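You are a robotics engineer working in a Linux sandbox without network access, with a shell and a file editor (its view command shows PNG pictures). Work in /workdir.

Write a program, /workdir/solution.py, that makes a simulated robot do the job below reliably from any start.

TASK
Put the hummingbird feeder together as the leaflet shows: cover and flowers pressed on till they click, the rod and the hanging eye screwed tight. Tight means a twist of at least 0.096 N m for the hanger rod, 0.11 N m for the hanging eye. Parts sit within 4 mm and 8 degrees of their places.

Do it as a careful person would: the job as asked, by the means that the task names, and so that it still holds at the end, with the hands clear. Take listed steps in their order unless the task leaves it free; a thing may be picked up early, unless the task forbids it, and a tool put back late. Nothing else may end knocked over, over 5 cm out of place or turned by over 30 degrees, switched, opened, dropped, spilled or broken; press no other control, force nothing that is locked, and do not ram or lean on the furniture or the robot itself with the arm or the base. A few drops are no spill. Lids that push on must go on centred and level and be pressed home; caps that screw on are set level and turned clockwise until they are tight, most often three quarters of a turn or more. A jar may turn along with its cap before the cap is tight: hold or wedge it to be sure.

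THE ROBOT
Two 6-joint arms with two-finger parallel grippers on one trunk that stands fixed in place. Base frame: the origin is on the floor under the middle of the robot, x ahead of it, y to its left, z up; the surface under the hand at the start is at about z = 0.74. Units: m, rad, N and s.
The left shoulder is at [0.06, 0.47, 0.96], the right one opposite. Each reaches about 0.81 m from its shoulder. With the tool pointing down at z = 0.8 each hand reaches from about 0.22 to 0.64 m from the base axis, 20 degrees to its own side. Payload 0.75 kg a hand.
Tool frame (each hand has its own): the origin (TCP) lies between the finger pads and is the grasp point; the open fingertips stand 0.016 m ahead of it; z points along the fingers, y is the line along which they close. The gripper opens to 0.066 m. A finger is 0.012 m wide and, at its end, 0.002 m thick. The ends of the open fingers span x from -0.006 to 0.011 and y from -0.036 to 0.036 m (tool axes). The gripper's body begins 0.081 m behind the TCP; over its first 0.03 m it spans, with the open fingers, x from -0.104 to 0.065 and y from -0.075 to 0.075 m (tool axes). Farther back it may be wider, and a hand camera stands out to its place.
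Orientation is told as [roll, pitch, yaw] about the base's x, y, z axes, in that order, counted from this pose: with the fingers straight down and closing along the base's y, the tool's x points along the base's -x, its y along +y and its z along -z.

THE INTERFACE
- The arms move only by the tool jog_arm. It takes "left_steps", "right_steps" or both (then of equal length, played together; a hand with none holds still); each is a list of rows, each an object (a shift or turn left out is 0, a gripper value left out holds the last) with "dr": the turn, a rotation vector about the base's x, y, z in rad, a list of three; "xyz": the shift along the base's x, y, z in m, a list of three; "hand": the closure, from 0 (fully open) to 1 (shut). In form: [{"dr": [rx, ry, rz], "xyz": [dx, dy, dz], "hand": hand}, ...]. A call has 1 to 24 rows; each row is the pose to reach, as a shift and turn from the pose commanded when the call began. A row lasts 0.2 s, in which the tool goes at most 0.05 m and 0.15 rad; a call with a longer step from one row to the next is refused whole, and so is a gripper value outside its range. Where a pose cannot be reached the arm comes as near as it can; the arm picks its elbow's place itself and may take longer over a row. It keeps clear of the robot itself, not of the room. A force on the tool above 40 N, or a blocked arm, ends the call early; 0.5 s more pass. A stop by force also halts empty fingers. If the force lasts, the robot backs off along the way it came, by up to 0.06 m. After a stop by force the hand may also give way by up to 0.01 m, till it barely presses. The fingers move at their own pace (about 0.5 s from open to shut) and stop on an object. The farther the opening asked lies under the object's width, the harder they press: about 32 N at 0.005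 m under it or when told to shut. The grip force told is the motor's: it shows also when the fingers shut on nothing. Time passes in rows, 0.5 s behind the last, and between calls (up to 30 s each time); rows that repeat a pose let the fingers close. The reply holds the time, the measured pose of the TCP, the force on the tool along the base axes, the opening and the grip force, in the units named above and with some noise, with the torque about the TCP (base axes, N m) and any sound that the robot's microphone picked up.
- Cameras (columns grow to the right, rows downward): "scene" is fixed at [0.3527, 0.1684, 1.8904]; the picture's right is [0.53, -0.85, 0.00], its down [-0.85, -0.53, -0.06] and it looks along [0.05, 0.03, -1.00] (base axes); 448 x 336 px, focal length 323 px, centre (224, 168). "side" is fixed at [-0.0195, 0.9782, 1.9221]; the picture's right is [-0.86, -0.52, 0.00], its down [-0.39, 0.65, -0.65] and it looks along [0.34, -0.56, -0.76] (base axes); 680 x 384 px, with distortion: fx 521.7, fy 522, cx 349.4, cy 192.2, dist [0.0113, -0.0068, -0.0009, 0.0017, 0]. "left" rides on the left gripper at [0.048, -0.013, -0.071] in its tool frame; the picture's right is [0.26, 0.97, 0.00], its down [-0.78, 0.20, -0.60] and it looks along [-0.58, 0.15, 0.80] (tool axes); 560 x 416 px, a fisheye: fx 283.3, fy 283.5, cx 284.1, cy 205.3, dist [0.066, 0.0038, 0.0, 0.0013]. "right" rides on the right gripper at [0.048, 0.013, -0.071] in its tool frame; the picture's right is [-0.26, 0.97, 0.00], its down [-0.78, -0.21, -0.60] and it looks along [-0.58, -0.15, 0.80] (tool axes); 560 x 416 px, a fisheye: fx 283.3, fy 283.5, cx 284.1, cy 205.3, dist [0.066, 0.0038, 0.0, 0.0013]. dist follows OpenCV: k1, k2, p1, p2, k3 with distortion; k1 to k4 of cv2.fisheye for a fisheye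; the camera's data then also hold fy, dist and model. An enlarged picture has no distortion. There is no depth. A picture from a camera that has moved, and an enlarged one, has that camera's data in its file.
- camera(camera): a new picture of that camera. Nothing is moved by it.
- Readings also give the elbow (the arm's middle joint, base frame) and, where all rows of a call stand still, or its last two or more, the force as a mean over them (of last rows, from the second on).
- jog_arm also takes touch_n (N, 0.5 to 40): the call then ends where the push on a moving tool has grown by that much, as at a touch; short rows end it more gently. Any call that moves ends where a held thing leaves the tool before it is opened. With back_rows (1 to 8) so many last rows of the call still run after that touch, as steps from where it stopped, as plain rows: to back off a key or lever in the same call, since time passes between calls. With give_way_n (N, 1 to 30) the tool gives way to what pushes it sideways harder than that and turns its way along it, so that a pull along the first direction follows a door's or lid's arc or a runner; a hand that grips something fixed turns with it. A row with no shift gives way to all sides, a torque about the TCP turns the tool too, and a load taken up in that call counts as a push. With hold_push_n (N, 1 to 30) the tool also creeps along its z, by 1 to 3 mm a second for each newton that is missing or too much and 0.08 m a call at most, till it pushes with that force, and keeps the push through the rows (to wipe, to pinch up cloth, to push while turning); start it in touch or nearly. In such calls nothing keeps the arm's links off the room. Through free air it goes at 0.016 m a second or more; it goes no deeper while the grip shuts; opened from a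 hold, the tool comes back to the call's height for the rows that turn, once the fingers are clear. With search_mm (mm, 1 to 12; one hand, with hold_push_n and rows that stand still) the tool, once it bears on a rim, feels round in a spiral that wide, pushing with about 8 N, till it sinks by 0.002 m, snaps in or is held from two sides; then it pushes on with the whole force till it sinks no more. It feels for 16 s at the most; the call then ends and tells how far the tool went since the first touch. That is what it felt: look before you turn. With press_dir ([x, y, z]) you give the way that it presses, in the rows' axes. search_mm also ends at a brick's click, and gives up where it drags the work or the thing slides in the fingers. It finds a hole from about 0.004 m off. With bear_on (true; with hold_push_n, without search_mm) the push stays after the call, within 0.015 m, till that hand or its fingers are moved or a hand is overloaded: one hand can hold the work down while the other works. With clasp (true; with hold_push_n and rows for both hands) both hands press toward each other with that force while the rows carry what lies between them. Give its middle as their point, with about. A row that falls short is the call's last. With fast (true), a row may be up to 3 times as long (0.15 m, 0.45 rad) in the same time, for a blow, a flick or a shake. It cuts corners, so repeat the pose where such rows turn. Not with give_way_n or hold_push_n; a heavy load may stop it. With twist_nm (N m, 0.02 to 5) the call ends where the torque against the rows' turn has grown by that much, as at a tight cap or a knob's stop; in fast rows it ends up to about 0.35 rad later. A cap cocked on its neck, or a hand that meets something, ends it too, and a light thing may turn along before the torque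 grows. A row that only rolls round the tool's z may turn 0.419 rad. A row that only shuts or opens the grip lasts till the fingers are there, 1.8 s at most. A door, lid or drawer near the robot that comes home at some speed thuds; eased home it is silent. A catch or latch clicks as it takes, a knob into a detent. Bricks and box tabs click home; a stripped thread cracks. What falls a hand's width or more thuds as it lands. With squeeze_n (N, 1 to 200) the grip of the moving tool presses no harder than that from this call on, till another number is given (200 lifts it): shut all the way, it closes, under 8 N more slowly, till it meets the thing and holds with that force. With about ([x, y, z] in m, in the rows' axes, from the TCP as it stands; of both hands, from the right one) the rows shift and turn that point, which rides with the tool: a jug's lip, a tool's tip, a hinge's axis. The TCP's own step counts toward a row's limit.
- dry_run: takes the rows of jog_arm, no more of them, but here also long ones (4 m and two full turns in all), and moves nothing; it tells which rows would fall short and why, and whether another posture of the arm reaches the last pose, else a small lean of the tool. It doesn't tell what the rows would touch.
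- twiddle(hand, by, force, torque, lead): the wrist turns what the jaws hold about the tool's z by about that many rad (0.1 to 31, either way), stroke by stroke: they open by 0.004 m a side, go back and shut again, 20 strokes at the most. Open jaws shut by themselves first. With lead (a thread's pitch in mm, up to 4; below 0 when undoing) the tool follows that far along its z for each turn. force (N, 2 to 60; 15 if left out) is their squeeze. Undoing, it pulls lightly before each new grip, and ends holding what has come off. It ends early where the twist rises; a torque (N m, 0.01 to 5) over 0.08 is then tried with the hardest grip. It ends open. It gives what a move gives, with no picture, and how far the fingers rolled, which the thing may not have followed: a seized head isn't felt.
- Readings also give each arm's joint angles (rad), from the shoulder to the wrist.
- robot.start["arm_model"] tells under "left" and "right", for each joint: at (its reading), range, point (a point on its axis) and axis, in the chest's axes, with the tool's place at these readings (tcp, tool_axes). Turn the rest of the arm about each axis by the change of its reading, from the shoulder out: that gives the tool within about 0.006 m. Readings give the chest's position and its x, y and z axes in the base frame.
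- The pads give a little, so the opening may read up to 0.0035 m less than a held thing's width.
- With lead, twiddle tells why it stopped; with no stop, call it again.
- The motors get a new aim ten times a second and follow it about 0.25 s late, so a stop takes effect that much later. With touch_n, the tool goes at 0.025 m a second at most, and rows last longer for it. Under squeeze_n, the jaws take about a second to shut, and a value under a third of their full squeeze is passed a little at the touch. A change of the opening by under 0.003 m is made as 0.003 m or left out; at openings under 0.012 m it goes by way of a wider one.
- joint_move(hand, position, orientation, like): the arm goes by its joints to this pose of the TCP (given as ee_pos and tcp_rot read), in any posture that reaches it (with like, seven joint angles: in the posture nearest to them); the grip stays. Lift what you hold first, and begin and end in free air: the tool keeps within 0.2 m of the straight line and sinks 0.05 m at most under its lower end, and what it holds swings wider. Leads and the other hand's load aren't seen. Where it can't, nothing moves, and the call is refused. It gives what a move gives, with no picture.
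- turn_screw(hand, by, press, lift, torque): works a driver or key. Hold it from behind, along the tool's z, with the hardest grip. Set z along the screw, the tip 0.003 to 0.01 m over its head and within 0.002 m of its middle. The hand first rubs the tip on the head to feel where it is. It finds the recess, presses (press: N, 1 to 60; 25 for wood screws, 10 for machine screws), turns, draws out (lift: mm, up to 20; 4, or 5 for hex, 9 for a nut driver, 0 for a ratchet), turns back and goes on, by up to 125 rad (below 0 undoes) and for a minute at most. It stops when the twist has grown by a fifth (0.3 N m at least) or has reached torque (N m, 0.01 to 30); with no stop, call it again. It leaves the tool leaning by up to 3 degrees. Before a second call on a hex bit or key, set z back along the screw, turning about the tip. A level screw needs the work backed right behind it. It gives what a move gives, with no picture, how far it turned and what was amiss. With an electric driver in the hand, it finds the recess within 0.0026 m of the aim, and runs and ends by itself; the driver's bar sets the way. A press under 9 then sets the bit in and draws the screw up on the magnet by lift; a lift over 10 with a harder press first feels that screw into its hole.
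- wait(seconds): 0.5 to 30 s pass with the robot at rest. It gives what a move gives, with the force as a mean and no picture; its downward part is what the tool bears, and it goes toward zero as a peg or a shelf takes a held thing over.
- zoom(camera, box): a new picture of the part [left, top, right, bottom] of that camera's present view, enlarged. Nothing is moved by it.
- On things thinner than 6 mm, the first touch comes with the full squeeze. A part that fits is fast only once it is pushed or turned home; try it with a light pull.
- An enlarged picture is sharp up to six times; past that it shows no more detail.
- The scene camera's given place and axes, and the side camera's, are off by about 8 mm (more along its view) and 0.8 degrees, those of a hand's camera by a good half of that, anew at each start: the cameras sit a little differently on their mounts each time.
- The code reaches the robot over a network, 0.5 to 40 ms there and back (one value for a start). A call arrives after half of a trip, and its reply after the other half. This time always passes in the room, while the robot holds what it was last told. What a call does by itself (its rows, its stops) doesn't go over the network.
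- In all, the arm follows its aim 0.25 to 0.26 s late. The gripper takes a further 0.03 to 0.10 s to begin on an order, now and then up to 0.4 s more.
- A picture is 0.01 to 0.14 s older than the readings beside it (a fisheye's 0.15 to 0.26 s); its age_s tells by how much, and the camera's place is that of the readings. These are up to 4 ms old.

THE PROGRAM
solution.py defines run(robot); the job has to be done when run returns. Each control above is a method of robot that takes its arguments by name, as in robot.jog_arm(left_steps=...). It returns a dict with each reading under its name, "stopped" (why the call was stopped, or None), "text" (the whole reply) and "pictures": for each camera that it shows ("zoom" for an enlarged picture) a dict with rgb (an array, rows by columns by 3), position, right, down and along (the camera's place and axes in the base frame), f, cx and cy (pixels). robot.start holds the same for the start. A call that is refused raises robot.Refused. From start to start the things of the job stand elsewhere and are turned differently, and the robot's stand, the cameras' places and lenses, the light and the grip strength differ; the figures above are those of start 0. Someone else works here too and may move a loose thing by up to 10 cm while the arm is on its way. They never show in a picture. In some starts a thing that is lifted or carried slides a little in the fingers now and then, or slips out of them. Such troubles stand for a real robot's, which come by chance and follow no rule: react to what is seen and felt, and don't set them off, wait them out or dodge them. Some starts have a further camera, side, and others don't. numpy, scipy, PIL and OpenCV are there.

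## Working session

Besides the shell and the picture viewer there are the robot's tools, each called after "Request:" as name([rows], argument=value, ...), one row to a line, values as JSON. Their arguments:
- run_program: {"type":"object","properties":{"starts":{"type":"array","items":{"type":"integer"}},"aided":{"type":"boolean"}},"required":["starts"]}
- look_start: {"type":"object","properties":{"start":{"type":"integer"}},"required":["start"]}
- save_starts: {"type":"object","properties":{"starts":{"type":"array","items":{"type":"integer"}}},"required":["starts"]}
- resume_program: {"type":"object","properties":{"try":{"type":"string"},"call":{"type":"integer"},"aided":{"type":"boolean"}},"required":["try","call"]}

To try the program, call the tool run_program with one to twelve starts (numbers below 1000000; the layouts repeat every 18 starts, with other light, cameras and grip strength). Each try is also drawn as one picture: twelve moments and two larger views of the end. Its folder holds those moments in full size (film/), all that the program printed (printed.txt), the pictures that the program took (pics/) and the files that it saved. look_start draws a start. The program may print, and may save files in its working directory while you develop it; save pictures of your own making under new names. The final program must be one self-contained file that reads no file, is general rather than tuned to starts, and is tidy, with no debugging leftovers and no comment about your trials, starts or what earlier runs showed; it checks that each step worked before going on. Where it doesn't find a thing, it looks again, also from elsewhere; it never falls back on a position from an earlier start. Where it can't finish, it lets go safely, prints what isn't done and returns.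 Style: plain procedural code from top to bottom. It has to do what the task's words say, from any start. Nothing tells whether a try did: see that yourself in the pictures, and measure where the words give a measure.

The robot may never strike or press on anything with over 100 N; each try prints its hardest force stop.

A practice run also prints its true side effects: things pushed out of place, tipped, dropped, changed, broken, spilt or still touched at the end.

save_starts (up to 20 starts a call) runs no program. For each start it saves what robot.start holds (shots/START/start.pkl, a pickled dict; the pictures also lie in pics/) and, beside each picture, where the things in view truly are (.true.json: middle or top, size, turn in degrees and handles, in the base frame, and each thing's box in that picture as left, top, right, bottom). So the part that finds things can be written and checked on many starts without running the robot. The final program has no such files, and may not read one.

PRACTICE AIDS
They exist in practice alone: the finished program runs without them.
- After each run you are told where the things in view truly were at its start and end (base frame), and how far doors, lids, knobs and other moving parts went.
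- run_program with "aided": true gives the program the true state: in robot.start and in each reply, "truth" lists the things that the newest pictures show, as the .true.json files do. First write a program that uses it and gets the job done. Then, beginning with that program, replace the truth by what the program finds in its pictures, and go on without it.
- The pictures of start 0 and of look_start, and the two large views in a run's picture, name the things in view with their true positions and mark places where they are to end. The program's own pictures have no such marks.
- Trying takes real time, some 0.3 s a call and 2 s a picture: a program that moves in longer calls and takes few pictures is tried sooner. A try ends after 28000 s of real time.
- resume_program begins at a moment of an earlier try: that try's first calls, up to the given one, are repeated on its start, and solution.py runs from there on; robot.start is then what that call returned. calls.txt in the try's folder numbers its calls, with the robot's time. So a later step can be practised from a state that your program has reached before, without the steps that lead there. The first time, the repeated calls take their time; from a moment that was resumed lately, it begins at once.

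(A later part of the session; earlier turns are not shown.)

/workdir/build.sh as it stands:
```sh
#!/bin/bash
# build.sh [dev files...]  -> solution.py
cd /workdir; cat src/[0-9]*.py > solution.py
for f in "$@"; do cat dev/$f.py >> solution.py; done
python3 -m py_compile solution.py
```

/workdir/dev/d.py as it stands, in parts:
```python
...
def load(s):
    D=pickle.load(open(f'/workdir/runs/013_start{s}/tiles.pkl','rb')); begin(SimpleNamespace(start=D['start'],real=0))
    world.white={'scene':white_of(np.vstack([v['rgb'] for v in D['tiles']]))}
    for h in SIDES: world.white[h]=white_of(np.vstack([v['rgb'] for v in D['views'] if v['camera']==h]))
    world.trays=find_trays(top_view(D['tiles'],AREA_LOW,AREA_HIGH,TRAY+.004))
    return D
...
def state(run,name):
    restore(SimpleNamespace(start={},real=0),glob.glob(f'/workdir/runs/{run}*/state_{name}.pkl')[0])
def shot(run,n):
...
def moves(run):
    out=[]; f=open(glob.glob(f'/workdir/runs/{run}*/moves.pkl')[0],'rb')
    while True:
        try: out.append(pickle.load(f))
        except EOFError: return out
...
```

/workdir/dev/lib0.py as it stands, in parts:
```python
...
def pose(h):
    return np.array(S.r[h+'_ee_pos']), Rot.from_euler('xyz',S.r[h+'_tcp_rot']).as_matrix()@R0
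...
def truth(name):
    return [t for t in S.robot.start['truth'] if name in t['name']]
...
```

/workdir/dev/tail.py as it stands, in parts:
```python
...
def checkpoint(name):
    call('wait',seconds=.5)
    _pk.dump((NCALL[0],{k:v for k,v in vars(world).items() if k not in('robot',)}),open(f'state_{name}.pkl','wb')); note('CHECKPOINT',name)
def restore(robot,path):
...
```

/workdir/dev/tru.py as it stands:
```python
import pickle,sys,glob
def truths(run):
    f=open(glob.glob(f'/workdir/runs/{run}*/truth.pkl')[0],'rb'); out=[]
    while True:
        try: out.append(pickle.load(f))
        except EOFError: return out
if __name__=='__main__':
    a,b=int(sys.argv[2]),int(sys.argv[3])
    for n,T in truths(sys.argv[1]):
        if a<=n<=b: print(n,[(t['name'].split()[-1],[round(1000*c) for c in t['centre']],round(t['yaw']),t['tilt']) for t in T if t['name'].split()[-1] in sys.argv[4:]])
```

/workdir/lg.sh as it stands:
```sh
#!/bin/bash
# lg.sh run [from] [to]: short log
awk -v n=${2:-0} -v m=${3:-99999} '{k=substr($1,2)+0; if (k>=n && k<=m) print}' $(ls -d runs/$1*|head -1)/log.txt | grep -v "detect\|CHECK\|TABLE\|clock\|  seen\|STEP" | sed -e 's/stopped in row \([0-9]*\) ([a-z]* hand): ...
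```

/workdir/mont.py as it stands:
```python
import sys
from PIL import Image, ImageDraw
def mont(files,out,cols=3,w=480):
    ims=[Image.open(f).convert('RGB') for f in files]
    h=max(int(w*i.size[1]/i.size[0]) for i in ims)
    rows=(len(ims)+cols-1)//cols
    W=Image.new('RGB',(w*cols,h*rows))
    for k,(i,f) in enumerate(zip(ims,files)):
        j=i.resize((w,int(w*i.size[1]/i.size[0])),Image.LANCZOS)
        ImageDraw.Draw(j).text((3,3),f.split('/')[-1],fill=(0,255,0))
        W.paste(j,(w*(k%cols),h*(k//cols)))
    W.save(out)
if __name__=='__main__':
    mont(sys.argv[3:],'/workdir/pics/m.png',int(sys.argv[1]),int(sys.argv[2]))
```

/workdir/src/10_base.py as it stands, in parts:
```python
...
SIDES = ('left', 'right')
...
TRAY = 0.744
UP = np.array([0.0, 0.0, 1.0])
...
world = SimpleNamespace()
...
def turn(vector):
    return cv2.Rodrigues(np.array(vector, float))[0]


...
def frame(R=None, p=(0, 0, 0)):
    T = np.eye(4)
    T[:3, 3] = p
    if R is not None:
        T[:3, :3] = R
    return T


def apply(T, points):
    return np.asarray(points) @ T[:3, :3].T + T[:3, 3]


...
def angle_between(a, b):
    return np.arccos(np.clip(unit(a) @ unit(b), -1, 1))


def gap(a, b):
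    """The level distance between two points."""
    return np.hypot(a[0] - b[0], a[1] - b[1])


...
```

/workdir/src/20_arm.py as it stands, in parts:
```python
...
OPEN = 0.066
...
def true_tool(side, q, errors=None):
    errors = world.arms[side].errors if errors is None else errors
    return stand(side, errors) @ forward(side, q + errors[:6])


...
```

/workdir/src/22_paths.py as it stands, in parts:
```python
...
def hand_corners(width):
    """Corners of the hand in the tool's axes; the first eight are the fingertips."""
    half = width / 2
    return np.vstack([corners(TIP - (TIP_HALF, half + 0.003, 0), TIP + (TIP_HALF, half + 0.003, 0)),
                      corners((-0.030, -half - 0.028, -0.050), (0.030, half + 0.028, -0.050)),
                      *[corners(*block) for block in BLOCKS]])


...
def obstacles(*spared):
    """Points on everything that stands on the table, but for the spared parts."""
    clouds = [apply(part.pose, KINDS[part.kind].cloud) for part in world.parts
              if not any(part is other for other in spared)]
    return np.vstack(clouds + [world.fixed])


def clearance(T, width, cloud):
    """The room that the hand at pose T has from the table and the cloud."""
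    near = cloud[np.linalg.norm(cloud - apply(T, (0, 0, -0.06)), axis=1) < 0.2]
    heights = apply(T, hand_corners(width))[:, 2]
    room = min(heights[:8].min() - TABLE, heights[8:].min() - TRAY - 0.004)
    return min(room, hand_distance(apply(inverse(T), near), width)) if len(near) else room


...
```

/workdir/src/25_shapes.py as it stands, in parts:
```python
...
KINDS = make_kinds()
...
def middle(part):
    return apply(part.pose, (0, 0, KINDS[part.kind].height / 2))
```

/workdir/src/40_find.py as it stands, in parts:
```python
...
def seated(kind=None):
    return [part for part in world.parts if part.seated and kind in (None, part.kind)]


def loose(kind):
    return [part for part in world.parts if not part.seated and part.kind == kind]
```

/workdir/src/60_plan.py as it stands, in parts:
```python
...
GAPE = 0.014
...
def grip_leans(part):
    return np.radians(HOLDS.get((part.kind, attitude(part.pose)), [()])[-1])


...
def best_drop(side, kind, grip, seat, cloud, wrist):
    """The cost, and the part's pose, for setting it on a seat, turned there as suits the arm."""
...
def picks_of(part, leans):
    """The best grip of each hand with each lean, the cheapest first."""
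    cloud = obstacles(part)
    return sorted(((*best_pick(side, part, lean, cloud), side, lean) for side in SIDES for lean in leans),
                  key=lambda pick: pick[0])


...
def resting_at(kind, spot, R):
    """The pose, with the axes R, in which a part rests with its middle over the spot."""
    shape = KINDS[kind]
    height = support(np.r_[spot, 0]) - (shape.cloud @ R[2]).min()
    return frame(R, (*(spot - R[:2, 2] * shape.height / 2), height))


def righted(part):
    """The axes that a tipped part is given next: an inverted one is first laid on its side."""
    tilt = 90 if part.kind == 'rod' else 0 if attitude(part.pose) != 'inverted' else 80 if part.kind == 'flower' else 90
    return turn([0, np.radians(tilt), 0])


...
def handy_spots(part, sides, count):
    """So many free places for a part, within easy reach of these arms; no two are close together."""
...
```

```bash
cd /workdir && cat > dev/mv.py <<'E'
import sys,glob,pickle,numpy as np,re
# jumps of things in the truth between pictures while no hand was near
for d in sorted(sum([glob.glob(f'/workdir/runs/{r}*') for r in sys.argv[1:]],[])):
    try: f=open(d+'/truth.pkl','rb')
    except: continue
    last={}; out=[]
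    takes=[(int(l[1:l.index(']')]),l.split()[2]) for l in open(d+'/log.txt') if l.split()[1:2]==['TAKE']]
    while True:
        try: n,T=pickle.load(f)
        except EOFError: break
        for t in T:
            k=(t['name'].split()[-1],t.get('id')); c=np.array(t['centre'])
            if k in last:
                m,c0=last[k]
                if np.hypot(*(c-c0)[:2])>.012 and abs(c[2]-c0[2])<.001 and c[2]<.79 or k[0]=='bowl' and np.hypot(*(c-c0)[:2])>.012:
                    cur=[x for x in takes if x[0]<=n][-1:]
                    out.append(f"{k[0]}@{m}-{n}{cur} {np.round(1000*(c-c0)[:2])}")
            last[k]=(n,c)
    print(d[-12:],*out,sep='\n     ')
E
python3 dev/mv.py 048 049 | cut -c1-120 | head -70
```

```text
/048_start18
     flower@6-6[] [  0. -62.]
     flower@6-6[] [  0. -62.]
     flower@6-6[] [ 83. 153.]
     flower@7-7[] [  0. -62.]
     flower@7-7[] [  0. -62.]
     flower@7-7[] [ 83. 153.]
     flower@8-8[] [  0. -62.]
     flower@8-8[] [  0. -62.]
     flower@8-8[] [ 83. 153.]
     flower@9-9[] [  0. -62.]
     flower@9-9[] [  0. -62.]
     flower@9-9[] [ 83. 153.]
     flower@10-10[] [  0. -62.]
     flower@10-10[] [  0. -62.]
     flower@10-10[] [ 83. 153.]
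     flower@11-11[] [  0. -62.]
     flower@11-11[] [  0. -62.]
     flower@11-11[] [ 83. 153.]
     flower@12-12[] [  0. -62.]
     flower@12-12[] [  0. -62.]
     flower@12-12[] [ 83. 153.]
     flower@13-13[] [  0. -62.]
     flower@13-13[] [  0. -62.]
     flower@13-13[] [ 83. 153.]
     flower@16-16[] [  0. -62.]
     flower@16-16[] [  0. -62.]
     flower@16-16[] [ 83. 153.]
     flower@19-19[] [  0. -62.]
     flower@19-19[] [  0. -62.]
     flower@19-19[] [ 83. 153.]
     flower@22-22[] [  0. -62.]
     flower@22-22[] [  0. -62.]
     flower@22-22[] [ 83. 153.]
     flower@25-25[] [  0. -62.]
     flower@25-25[] [  0. -62.]
     flower@25-25[] [ 83. 153.]
     tray@22-25[] [  -8. -621.]
     flower@28-28[] [  0. -62.]
     flower@28-28[] [  0. -62.]
     flower@28-28[] [ 83. 153.]
     flower@31-31[] [  0. -62.]
     flower@31-31[] [  0. -62.]
     flower@31-31[] [ 83. 153.]
     flower@34-34[] [  0. -62.]
     flower@34-34[] [  0. -62.]
     flower@34-34[] [ 83. 153.]
     tray@31-34[] [  8. 621.]
     flower@37-37[] [  0. -62.]
     flower@37-37[] [  0. -62.]
     flower@37-37[] [ 83. 153.]
     flower@41-41[] [  0. -62.]
     flower@41-41[] [  0. -62.]
     flower@41-41[] [ 83. 153.]
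     tray@37-41[] [  -8. -621.]
     flower@44-44[] [  0. -62.]
     flower@44-44[] [  0. -62.]
     flower@44-44[] [ 83. 153.]
     flower@48-48[] [  0. -62.]
     flower@48-48[] [  0. -62.]
     flower@48-48[] [ 83. 153.]
     tray@44-48[] [  8. 621.]
     flower@51-51[] [  0. -62.]
     flower@51-51[] [  0. -62.]
     flower@51-51[] [ 83. 153.]
     flower@57-57[] [  0. -62.]
     flower@57-57[] [  0. -62.]
     flower@57-57[] [ 83. 153.]
     tray@51-57[] [  -8. -621.]
     tray@57-57[] [  8. 621.]Traceback (most recent call last):
  File "/workdir/dev/mv.py", line 19, in <module>
    print(d[-12:],*out,sep='\n     ')
    ~~~~~^^^^^^^^^^^^^^^^^^^^^^^^^^^^
BrokenPipeError: [Errno 32] Broken pipe
```

```bash
cd /workdir && sed -i "s/k=(t\['name'\].split()\[-1\],t.get('id')); c=np.array(t\['centre'\])/k=(t['name'].split()[-1],t.get('id')); c=np.array(t['centre'])\n            if k[0] not in ('bowl','cover','ring','moat','rod','eye'): continue/" dev/mv.py && python3 dev/mv.py 048 049 | cut -c1-100 | head -60
```

```text
/048_start18
     bowl@118-129[(114, 'bowl')] [-150.  -53.]
/048_start19
     bowl@116-127[(111, 'bowl')] [-79.  20.]
/048_start21
     bowl@112-116[(112, 'bowl')] [ 81. -31.]
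     bowl@133-145[(128, 'bowl')] [-126.  -38.]
     bowl@841-853[(787, 'eye')] [ 92. 147.]
/048_start22
     bowl@119-130[(115, 'bowl')] [  9. -69.]
     bowl@793-802[(793, 'moat')] [ -9. -49.]
     ring@793-802[(793, 'moat')] [ -9. -48.]
     cover@793-802[(793, 'moat')] [ -9. -49.]
/048_start25
     bowl@118-129[(113, 'bowl')] [-114.  -12.]
/048_start26
     bowl@116-127[(111, 'bowl')] [-134.  -52.]
/049_start27
     bowl@120-131[(115, 'bowl')] [-119.  -29.]
/049_start28
     bowl@118-129[(113, 'bowl')] [-74.  25.]
/049_start29
     bowl@110-115[(110, 'bowl')] [-67. -32.]
     bowl@132-143[(127, 'bowl')] [21. -5.]
/049_start30
     bowl@113-118[(113, 'bowl')] [56. 37.]
     bowl@136-147[(131, 'bowl')] [-128.    9.]
/049_start31
     bowl@118-132[(113, 'bowl')] [-115.  -70.]
/049_start32
     bowl@115-126[(111, 'bowl')] [-21. -26.]
```

```bash
cd /workdir && ./build.sh tail full && grep -n "best_pose\|PLAN\|TROUBLE\|TAKE" runs/049_start31/log.txt | sed -n '14,34p' | cut -c1-170; cat > dev/p14.py <<'E'
from d import *
state('049_start31','07')
print([(p.kind,middle(p).round(3)) for p in world.parts if not p.seated])
part=loose('flower')[0]
part.pose=frame(turn([np.pi,0,0]),(0.46,0.46,TRAY+.021)); part.astray=True
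cloud=obstacles(part)
picks=picks_of(part,grip_leans(part))
print([(round(c,2),s,round(np.degrees(l))) for c,g,s,l in picks])
spots=handy_spots(part,SIDES,12)+handy_spots(part,['left'],3)
print(np.array(spots))
axes=righted(part)
for c,g,s,l in picks[:5]:
    seat=resting_at('flower',spots[-1],axes)
    print(s,np.degrees(l),best_drop(s,'flower',g,seat,cloud,0.)[0])
    spin = np.arctan2(seat[2, 1], seat[2, 0]) - np.arctan2(-g.pose[1, 2], -g.pose[0, 2])
    seat = seat @ frame(turn(UP * spin)); T=seat@g.pose
    print('  lean',np.degrees(angle_between(T[:3,2],-UP)),'clear',[round(1000*clearance(T,w,cloud),1) for w in (g.width,g.width+GAPE)], 'tips',1000*(apply(T,hand_corners(g.width))[:8,2].min()-TRAY))
E
python3 dev/p14.py
```

```text
191:[384] TAKE flower right -10 [474.02 -72.61 754.49] upright
201:[409] PLAN flower 0.7 left None
202:[409] TAKE flower left 0.0 [402.01   2.94 754.5 ] upright
225:[452] PLAN flower 1.78 left None
226:[452] TAKE flower left 30 [ 412.19 -103.92  754.49] upright
266:[526] TROUBLE press the flowers in the flower is not to be seen in the fingers
271:[541] TROUBLE press the flowers in the flower is not as it was
279:[554] PLAN flower 0.65 left None
280:[554] TAKE flower left 0.0 [456.35 459.55 754.49] upright
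282:[558] TROUBLE press the flowers in the flower is not as it was
290:[588] best_pose flower [np.float64(0.99), np.float64(0.99), np.float64(0.99), np.float64(0.99), np.float64(0.99), np.float64(0.99)] [460.19 463.21 754.08] 178
294:[588] PLAN flower inf  (np.float64(0.08), 'left', array([0.47, 0.56]))
295:[588] TAKE flower left None [460.19 463.21 754.08] inverted
304:[611] PLAN flower inf  (np.float64(0.12), 'left', array([0.47, 0.56]))
305:[611] TAKE flower left None [471.25 560.41 754.51] inverted
314:[633] PLAN flower inf  (np.float64(0.12), 'left', array([0.47, 0.56]))
315:[633] TAKE flower left None [473.44 560.14 754.49] inverted
325:[656] PLAN flower inf  (np.float64(0.12), 'left', array([0.47, 0.56]))
326:[656] TAKE flower left None [470.31 560.4  754.45] inverted
335:[678] TROUBLE press the flowers in no hand can bring the flower to the feeder
343:[708] best_pose flower [np.float64(1.0), np.float64(1.0), np.float64(1.0), np.float64(1.0), np.float64(1.0), np.float64(1.0)] [471.86 560.11 753.93] 178
[('moat', array([ 0.592, -0.153,  0.756])), ('rod', array([0.677, 0.502, 0.753])), ('flower', array([ 0.412, -0.104,  0.754])), ('eye', array([ 0.47 , -0.166,  0.765]))]
[(np.float64(0.6), 'left', 140), (np.float64(0.76), 'left', 220), (np.float64(0.87), 'left', 225), (np.float64(1.17), 'left', 230), (inf, 'left', 135), (inf, 'left', 130), (inf, 'left', 125), (inf, 'right', 230), (inf, 'right', 225), (inf, 'right', 220), (inf, 'right', 140), (inf, 'right', 135), (inf, 'right', 130), (inf, 'right', 125)]
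[[ 0.4   0.  ]
 [ 0.43  0.  ]
 [ 0.4  -0.03]
 [ 0.4   0.03]
 [ 0.46  0.  ]
 [ 0.43 -0.03]
 [ 0.4  -0.06]
 [ 0.49  0.  ]
 [ 0.46 -0.03]
 [ 0.43 -0.06]
 [ 0.4  -0.09]
 [ 0.52  0.  ]
 [ 0.48  0.47]
 [ 0.47  0.56]
 [ 0.46  0.6 ]]
left 140.0 inf
  lean 59.999999999999986 clear [np.float64(-15.3), np.float64(-15.3)] tips 2.3706636807875325
left 220.0 inf
  lean 60.00000000000001 clear [np.float64(-40.1), np.float64(-40.1)] tips 2.3706636807875325
left 225.0 inf
  lean 55.000000000000014 clear [np.float64(-27.7), np.float64(-27.7)] tips 2.620871654694046
left 230.0 inf
  lean 50.000000000000014 clear [np.float64(-14.9), np.float64(-14.9)] tips 2.996806693340015Traceback (most recent call last):
  File "/workdir/dev/p14.py", line 14, in <module>
    print(s,np.degrees(l),best_drop(s,'flower',g,seat,cloud,0.)[0])
                          ~~~~~~~~~^^^^^^^^^^^^^^^^^^^^^^^^^^^^
  File "/workdir/solution.py", line 1179, in best_drop
    spin = np.arctan2(seat[2, 1], seat[2, 0]) - np.arctan2(-grip.pose[1, 2], -grip.pose[0, 2])
                                                            ^^^^^^^^^
AttributeError: 'NoneType' object has no attribute 'pose'
```

```bash
cd /workdir && W=130 ./lg.sh 049_start32 780 900 | grep -v "locate cover" | head -70; ls runs/049_start32/v08{09,17,44,79}*.jpg
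```

```text
[782] locate eye 0.47 0.47 [0.9 0.1 0.78] [-0.32 -0.24 0.26]
[783] lower 14.4 [-0.59 1.4 -0.57] [1.0, 2.8, 0.9]
[784] lower 5.9 [-0.8 0.95 3.34] [-0.1, 2.0, 13.5]
[789] locate eye 0.5 0.5 [-0.02 0.4 0. ] [-0.03 -0.02 -1.18]
[789] PLAN eye 0.64 left None
[789] TAKE eye left 0.0 [329.18 21.36 761. ] upright
[797] locate eye 0.56 0.56 [ 0.2 0.62 -0. ] [-0.11 0.1 0.45]
[800] lower 14.7 [ 0.13 2.24 -1.54] [-1.4, 1.4, 3.6]
[801] lower 5.2 [ 0.65 0.62 -0.6 ] [-5.7, 8.8, 1.8]
[802] grip [ 0.77 -0.49 -0.77] 0.0168 0.0176
[809] locate eye 0.19 0.19 [-0.2 0.31 1.58] [-0.98 -0.63 0.22]
[811] miss [ 0.35 1.26 20.69] 1.0205716646468384
[813] lower 9.1 [0.01 0.26 6.6 ] [-8.5, 7.0, 7.8]
[813] z [0.01 0.26 9.2 ] False
[817] locate eye 0.23 0.23 [ 0.21 -0.06 0.23] [-0.73 -0.29 0.61]
[819] miss [ 0.29 -1.37 20. ] 1.0947147578335654
[821] lower 8.5 [0.36 0.04 6.87] [-9.4, 6.1, 8.7]
[821] z [0.36 0.04 9.47] False
[825] locate eye 0.22 0.22 [0.08 0.34 0.27] [ 0.04 -0.2 -0.06]
[827] miss [ 0.13 -0.42 20.07] 0.09084646676618095
[829] lower 10.3 [-3.24 3.83 6.75] [-6.9, 5.5, 13.2]
[829] z [-3.24 3.83 9.35] False
[833] locate eye 0.24 0.24 [-0.05 0.15 0.97] [-0.87 -0.09 -0.25]
[835] miss [-0.08 -0.33 19.7 ] 0.7386742349342331
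[837] lower 8.6 [ 1.49 -0.78 7.2 ] [-7.4, 6.4, 10.1]
[837] z [ 1.49 -0.78 9.8 ] False
[838] TROUBLE screw the eye on the left hand cannot bring the eye to its place
[844] locate eye 0.24 0.54 [-3.2 2.33 -4.1 ] [-3.61 -6.24 -0.47]
[848] lower 17.8 [-0.09 -0.07 0.18] [-0.3, 0.7, 3.0]
[849] lower 10.0 [-0.7 -0.23 2.1 ] [-3.1, 0.2, 9.5]
[854] locate eye 0.62 0.62 [0.08 0.71 0. ] [ 0.05 -0.06 -0.37]
[864] feeder shift [1.29 0.86 0. ]
[864] PLAN eye 0.5 left None
[864] TAKE eye left 0.0 [479.8 471.2 765. ] upright
[868] locate eye 0.54 0.54 [-0.78 0.21 0. ] [-0.02 0.09 1.98]
[871] lower 15.2 [-0.89 0.48 -0.22] [1.4, 0.4, 2.9]
[872] lower 7.0 [0.76 0.56 0.18] [1.5, -0.5, 3.0]
[873] grip [ 1.37 0.27 -0. ] 0.017 0.0176
[879] locate eye 0.25 0.25 [-0.09 -0.67 1.34] [-0.93 -1.17 0.65]
[881] miss [ 0.4 -1.21 19.79] 1.4038620231157515
[883] lower 9.0 [-0.5 -0.87 7.57] [-9.4, 6.9, 10.2]
[883] z [-0.5 -0.87 10.17] False
[887] locate eye 0.24 0.24 [ 0.02 -0. 0.33] [-0.41 -0.03 0.5 ]
[889] miss [ 0.9 0.26 18.28] 0.5049679293695047
[891] lower 8.9 [-0.51 -0.21 7.73] [-9.3, 7.3, 10.7]
[891] z [-0.51 -0.21 10.33] False
[895] locate eye 0.23 0.23 [0.05 0.61 0.36] [-0.17 0.07 -0.37]
[897] miss [-1.21 0.79 18.62] 0.43610606226295295
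[899] lower 9.5 [ 0.69 -0.29 7.49] [-9.3, 7.7, 8.3]
[899] z [ 0.69 -0.29 10.09] False
runs/049_start32/v0809_74.jpg
runs/049_start32/v0817_76.jpg
runs/049_start32/v0844_82.jpg
runs/049_start32/v0879_85.jpg
```

```bash
cd /workdir && python3 mont.py 2 560 runs/049_start32/v0809_74.jpg runs/049_start32/v0817_76.jpg runs/049_start32/v0844_82.jpg runs/049_start32/v0879_85.jpg; python3 dev/tru.py 049_start32 795 846 eye rod
```

```text
797 [('rod', [404, 207, 832], -170, 0), ('eye', [331, 22, 761], -53, 0)]
809 [('rod', [404, 207, 832], -170, 0), ('eye', [403, 210, 932], 102, 1)]
811 [('rod', [404, 207, 832], -170, 0), ('eye', [403, 210, 932], 102, 1)]
817 [('rod', [404, 207, 832], -170, 0), ('eye', [403, 208, 931], 102, 1)]
819 [('rod', [404, 207, 832], -170, 0), ('eye', [403, 207, 931], 102, 1)]
825 [('rod', [404, 207, 832], -170, 0), ('eye', [403, 209, 930], 101, 2)]
827 [('rod', [404, 207, 832], -170, 0), ('eye', [403, 208, 931], 101, 2)]
833 [('rod', [404, 207, 832], -170, 0), ('eye', [402, 209, 930], 101, 0)]
835 [('rod', [404, 207, 832], -170, 0), ('eye', [403, 209, 930], 101, 0)]
844 [('rod', [404, 206, 832], -170, 0), ('eye', [476, 474, 778], 139, 0)]
```

View /workdir/pics/m.png

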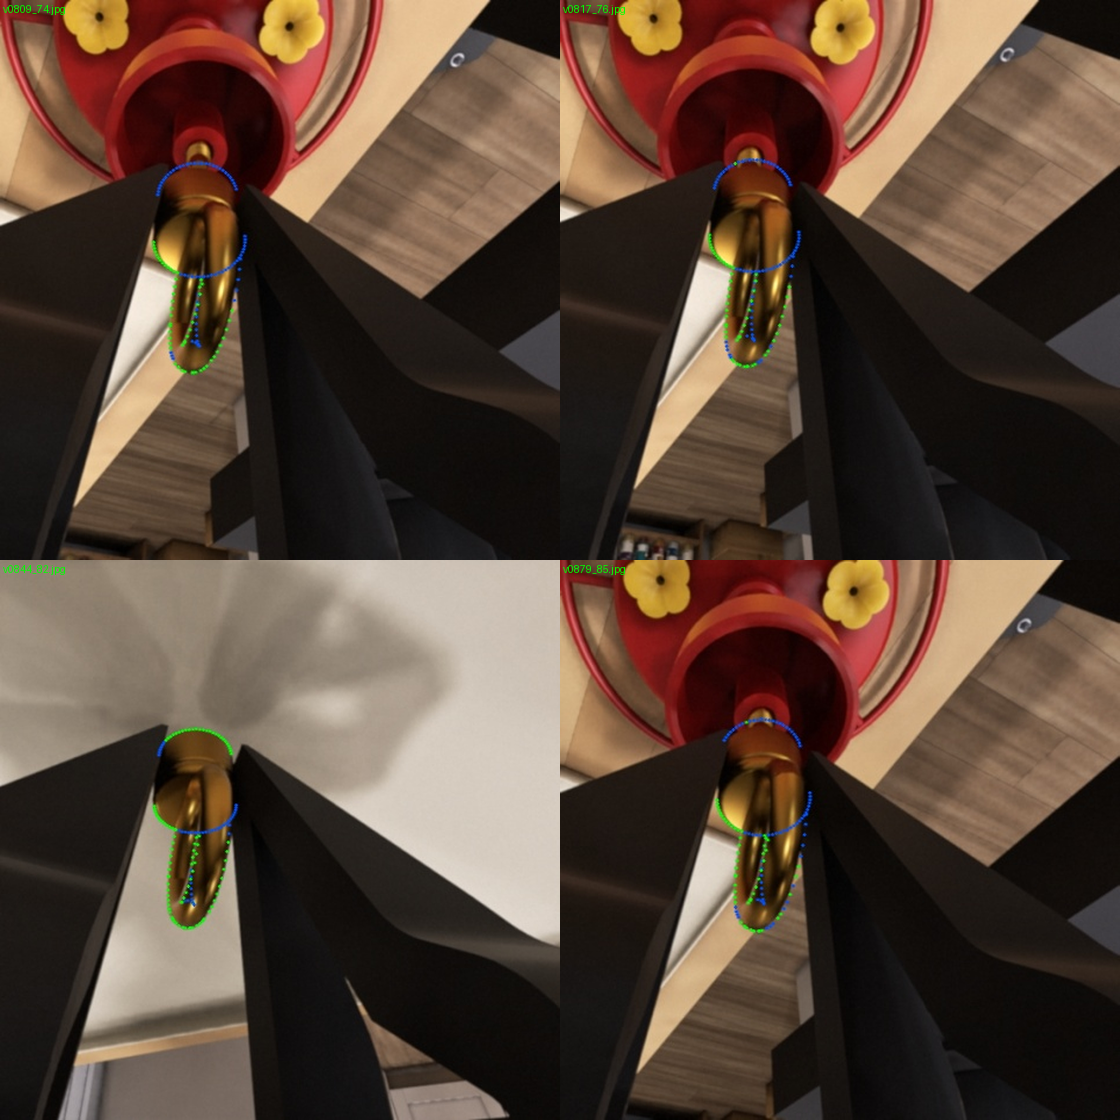

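```bash
cd /workdir && for d in runs/04[6-9]*; do echo $d; awk '/TAKE eye/{f=1} f&&/ grip /{g=1} /TAKE/{g=0} g&&/locate eye| z |miss/' $d/log.txt | sed -e 's/ v[0-9]*_[0-9]*$//; s/  */ /g' | tail -4 | cut -c1-90; done
```

```text
runs/046_start2
[1128] locate eye 0.51 [-0.24 1.56 -3.8 ] [-5.77 -0.93 -0.39]
[1136] locate eye 0.3 [-0.41 -1.52 -0. ] [ 0.09 0.05 -5.57]
runs/046_start5
[976] locate eye 0.48 [ 0.25 0.52 -2.71] [-5.1 0.04 -0.65]
[984] locate eye 0.48 [-0.01 -0.77 0. ] [-0.05 0.24 0.11]
runs/046_start6
[856] locate eye 0.51 [ 0.57 0.45 -2.09] [-8.96 -4.11 1.58]
[866] locate eye 0.51 [ 0.08 -0.84 0. ] [-0.03 -0.04 0.18]
runs/047_start2
[1137] locate eye 0.67 0.67 [-0.45 0.2 0. ] [-0.05 0.14 0.19]
[1157] locate eye 0.34 0.34 [ 0.37 -0.14 0.41] [-0.9 -0.06 -0.87]
[1159] miss [-1.34 -0.31 16.7 ] 0.7290042090958139
[1168] z [ 1.8 -2.01 2.85] True
runs/048_start18
[749] z [-1.83 -0.27 9.07] False
[753] locate eye 0.34 0.34 [ 0.72 -0.32 -0.44] [-0.61 -0.02 2.18]
[755] miss [ 0.85 1.49 18.69] 0.811697786052635
[766] z [-1.01 -1.19 2.53] True
runs/048_start19
[798] locate eye 0.62 0.62 [-0.21 -0.26 0. ] [-0.07 0.11 -0.25]
[819] locate eye 0.41 0.41 [ 0.08 -0.11 -0.82] [ 1.31 -0.04 -0.56]
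[821] miss [-0.18 -1.11 18.65] 0.9115645515142299
[832] z [ 1.38 -1.18 5.97] True
runs/048_start21
[820] z [-0.6 -1.53 3.12] False
[829] locate eye 0.29 0.44 [-0.7 0.5 -0.29] [ 0.65 -0.47 -11.46]
[831] miss [-0.8 2.44 15.52] 0.8885762958527602
[842] z [ 0.89 -0.26 4.06] False
runs/048_start22
[915] locate eye 0.54 0.54 [-0.18 -0.66 0. ] [-0.05 -0.02 -0.89]
[937] locate eye 0.3 0.3 [-0.34 0.44 0.7 ] [-0.18 -0.19 0.28]
[939] miss [ 0.59 -0.99 23.07] 0.6153204517968841
[950] z [ 0.14 -0.92 6.29] True
runs/048_start25
[1268] locate eye 0.52 0.52 [0.8 0.37 0. ] [-0. -0.08 0.27]
[1295] locate eye 0.38 0.38 [ 0.63 -0.23 0.11] [-1.26 -0.1 -0.45]
[1297] miss [-0.95 -2.58 18.5 ] 1.310831599767263
[1308] z [ 0.92 -1.23 4.76] True
runs/048_start26
[914] locate eye 0.48 0.48 [0.56 0.05 0. ] [-0.08 -0.05 0.17]
[943] locate eye 0.41 0.41 [ 0.15 -0.32 0.28] [-0.84 -0.21 -1.08]
[945] miss [-2.13 -0.89 16.47] 0.81929243288685
[956] z [ 2.09 -0.75 4.43] True
runs/049_start27
[731] locate eye 0.56 0.56 [1.24 1.45 0. ] [-0.07 0.06 0.05]
[753] locate eye 0.33 0.33 [-0.45 -0.13 0.61] [-0.6 -0.27 -0.19]
[755] miss [-1.02 1.09 19.75] 0.8013216604099617
[766] z [0.31 1.8 3.19] True
runs/049_start28
runs/049_start29
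[805] locate eye 0.55 0.55 [-0.33 0.98 0. ] [-0.01 -0.06 -0.06]
[825] locate eye 0.14 0.14 [-0.57 0.09 0.78] [ 0.26 -0.76 -0.59]
[827] miss [ 0.09 1.28 19.64] 0.9253492600996097
[838] z [2.33 0.13 4.71] True
runs/049_start30
[864] locate eye 0.59 0.59 [-0.35 0.16 0. ] [-0.02 -0.05 -1.25]
[885] locate eye 0.48 0.48 [-0.03 -0.7 0.67] [-1.28 -0.13 -1.71]
[887] miss [ 0.85 0.55 17.87] 1.4562744498266613
[898] z [ 2.19 -3.05 6.71] True
runs/049_start31
runs/049_start32
[1181] z [ 1.1 -0.96 9.74] False
[1185] locate eye 0.27 0.27 [-0.32 0.65 0.48] [-0.99 -0.02 -0.08]
[1187] miss [ 1.06 -0.58 21.03] 1.2203763902756106
[1198] z [ 2.1 -2.28 4.08] True
```

```bash
cd /workdir && W=150 ./lg.sh 048_start22 775 840 | head -30; awk '{k=substr($1,2)+0; if (k>=793 && k<=803) print}' runs/048_start22/trace.txt | sed 's/  */ /g' | cut -c1-200; python3 dev/tru.py 048_start22 793 802 bowl ring moat
```

```text
[775] locate moat 0.53 0.53 [0.42 1.29 0. ] [-0.05 -0.01 -0.08]
[778] lower 11.9 [-0.89 -0.14 -1.7 ] [-12.2, -8.0, 1.2]
[779] lower 2.2 [-0.39 0. -1.45] [-0.8, 0.2, 2.5]
[780] grip [-0.49 0.1 -1.65] 0.0483 0.05
[786] locate moat 0.77 0.77 [-2.13 -0.3 0.89] [ 0.16 0.09 -0.36]
[787] lower 18.8 [-0.9 0.66 -0.59] [-3.3, -8.9, 3.2]
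[788] lower 10.2 [1.01 1.05 4.26] [-5.9, -8.1, 7.0]
[793] locate moat 0.37 0.37 [2.3 0.81 0. ] [-0.01 0.04 0. ]
[793] PLAN moat 0.09 left None
[793] TAKE moat left 0.0 [343.32 1.86 756. ] upright
[802] locate moat 0.66 0.66 [-1.07 -0.06 0. ] [-0.03 0.02 0.18]
[805] lower 14.2 [-1.07 2.44 -2.71] [-4.6, 6.7, 2.2]
[806] lower 3.5 [-0.62 -0.52 1.09] [-5.6, 8.9, 2.2]
[807] grip [ 1.36 -2.04 1.6 ] 0.0486 0.05
[813] locate moat 0.57 0.57 [ 1.38 -0.26 1.38] [ 0.11 -0.24 -0.18]
[815] locate cover -0.25 -0.25 [-1.5 -1.14 0.65] [ 0.02 0.07 -0. ]
[815] TROUBLE put the moat on the feeder is not where it was
[821] locate moat 0.71 0.71 [-0.29 0.02 0.03] [ 0.34 -0.06 -0.06]
[822] lower 19.2 [-0.45 -0.8 1.46] [-2.3, -0.7, 2.5]
[823] lower 12.7 [ 1.24 -0.01 0.87] [1.5, 0.0, 2.7]
[824] lower 5.6 [1.59 0.13 3.85] [2.4, -0.8, 13.3]
[829] locate moat 0.92 0.92 [0.4 0.17 0. ] [-0.01 -0.02 0. ]
[839] feeder shift [ -9.92 -47.23 0. ]
[839] PLAN moat 0.07 left None
[839] TAKE moat left 0.0 [481.45 469.84 755.99] upright
[794] jog_arm r n=7 want [ -1.12 -7.69 113.28] got [ -0.5 -1.6 111.3] F [-1.8, -1.2, -5.9] M [0.18, -0.15, 0.06] gap 0.0659 {} []
[795] jog_arm r n=24 want [ 30.03 -617.14 105.51] got [ 37.5 -614.6 125.1] F [7.5, -3.5, 2.0] M [-0.17, -0.21, -0.02] gap 0.0659 {} []
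[796] jog_arm r n=9 want [-141.58 -68.18 15.84] got [-143.4 -70.1 21.3] F [4.8, -5.2, 2.0] M [-0.22, -0.1, -0.04] gap 0.0659 {} []
[797] jog_arm l n=1 want [0 0 0] got [-0.4 0.2 0. ] F [0.3, 1.4, 0.5] M [-0.08, 0.02, -0.01] gap 0.0659 {'squeeze_n': 200} []
[798] jog_arm l n=24 want [ 260.31 -483.61 -154.77] got [ 258.8 -480.7 -156.6] F [-8.0, 4.8, -1.0] M [-0.02, 0.08, 0.01] gap 0.0659 {} []
[799] jog_arm l n=9 want [-142.48 -202.1 -86.97] got [-141. -201.6 -90.1] F [-5.9, 9.8, 0.7] M [0.23, 0.15, -0.02] gap 0.0659 {} []
[800] jog_arm l n=3 want [ -3.01 1.83 -17.65] got [ -1.3 -1.4 -12.3] F [1.2, -1.1, 3.4] M [0.23, 0.09, -0.01] gap 0.0659 {} []
[803] jog_arm l n=1 want [0 0 0] got [0.2 0.2 0.1] F [2.0, -1.1, 2.2] M [0.16, 0.06, -0.04] gap 0.0659 {'squeeze_n': 200} []
793 [('bowl', [499, 221, 757], 75, 0), ('ring', [499, 220, 759], -144, 0), ('moat', [343, 3, 756], 6, 0)]
802 [('bowl', [490, 172, 757], 75, 0), ('ring', [490, 172, 759], -144, 0), ('moat', [343, 3, 756], 6, 0)]
```

```bash
cd /workdir && cat > dev/p15.py <<'E'
from d import *
import glob
# least clearance, finely sampled, of all long swings of a run against the seated parts
for run in sys.argv[1:]:
  for d in sorted(glob.glob(f'/workdir/runs/{run}*')):
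    r=d.split('/')[-1]
    cps=[(int(l[1:l.index(']')]),l.split()[-1]) for l in open(d+'/log.txt') if 'CHECKPOINT' in l]
    out=[]; cur=None
    for m in moves(r):
        c=[x for x in cps if x[0]<=m['n']]
        if not c: continue
        if c[-1]!=cur:
            cur=c[-1]; state(r,cur[1]); cloud=np.vstack([apply(p.pose,KINDS[p.kind].cloud) for p in seated()]+[world.fixed])
        A,B=true_tool(m['side'],m['q0']),true_tool(m['side'],m['goal'])
        if gap(A[:3,3],B[:3,3])<.12: continue
        cl=[clearance(true_tool(m['side'],m['q0']+s*(m['goal']-m['q0'])),OPEN,cloud) for s in np.linspace(0,1,150)]
        if min(cl)<.011: out.append((m['n'],cur[1],round(1000*min(cl),1)))
    print(r,[(a,b,float(c)) for a,b,c in out])
E
python3 dev/p15.py 048 049 045_start2
```

```text
048_start18 []
048_start19 []
048_start21 []
048_start22 [(799, '09', -2.4)]
048_start25 [(1111, '09', 10.9)]
048_start26 []
049_start27 []
049_start28 []
049_start29 [(733, '09', 9.7)]
049_start30 []
049_start31 []
049_start32 []
045_start2 []
```

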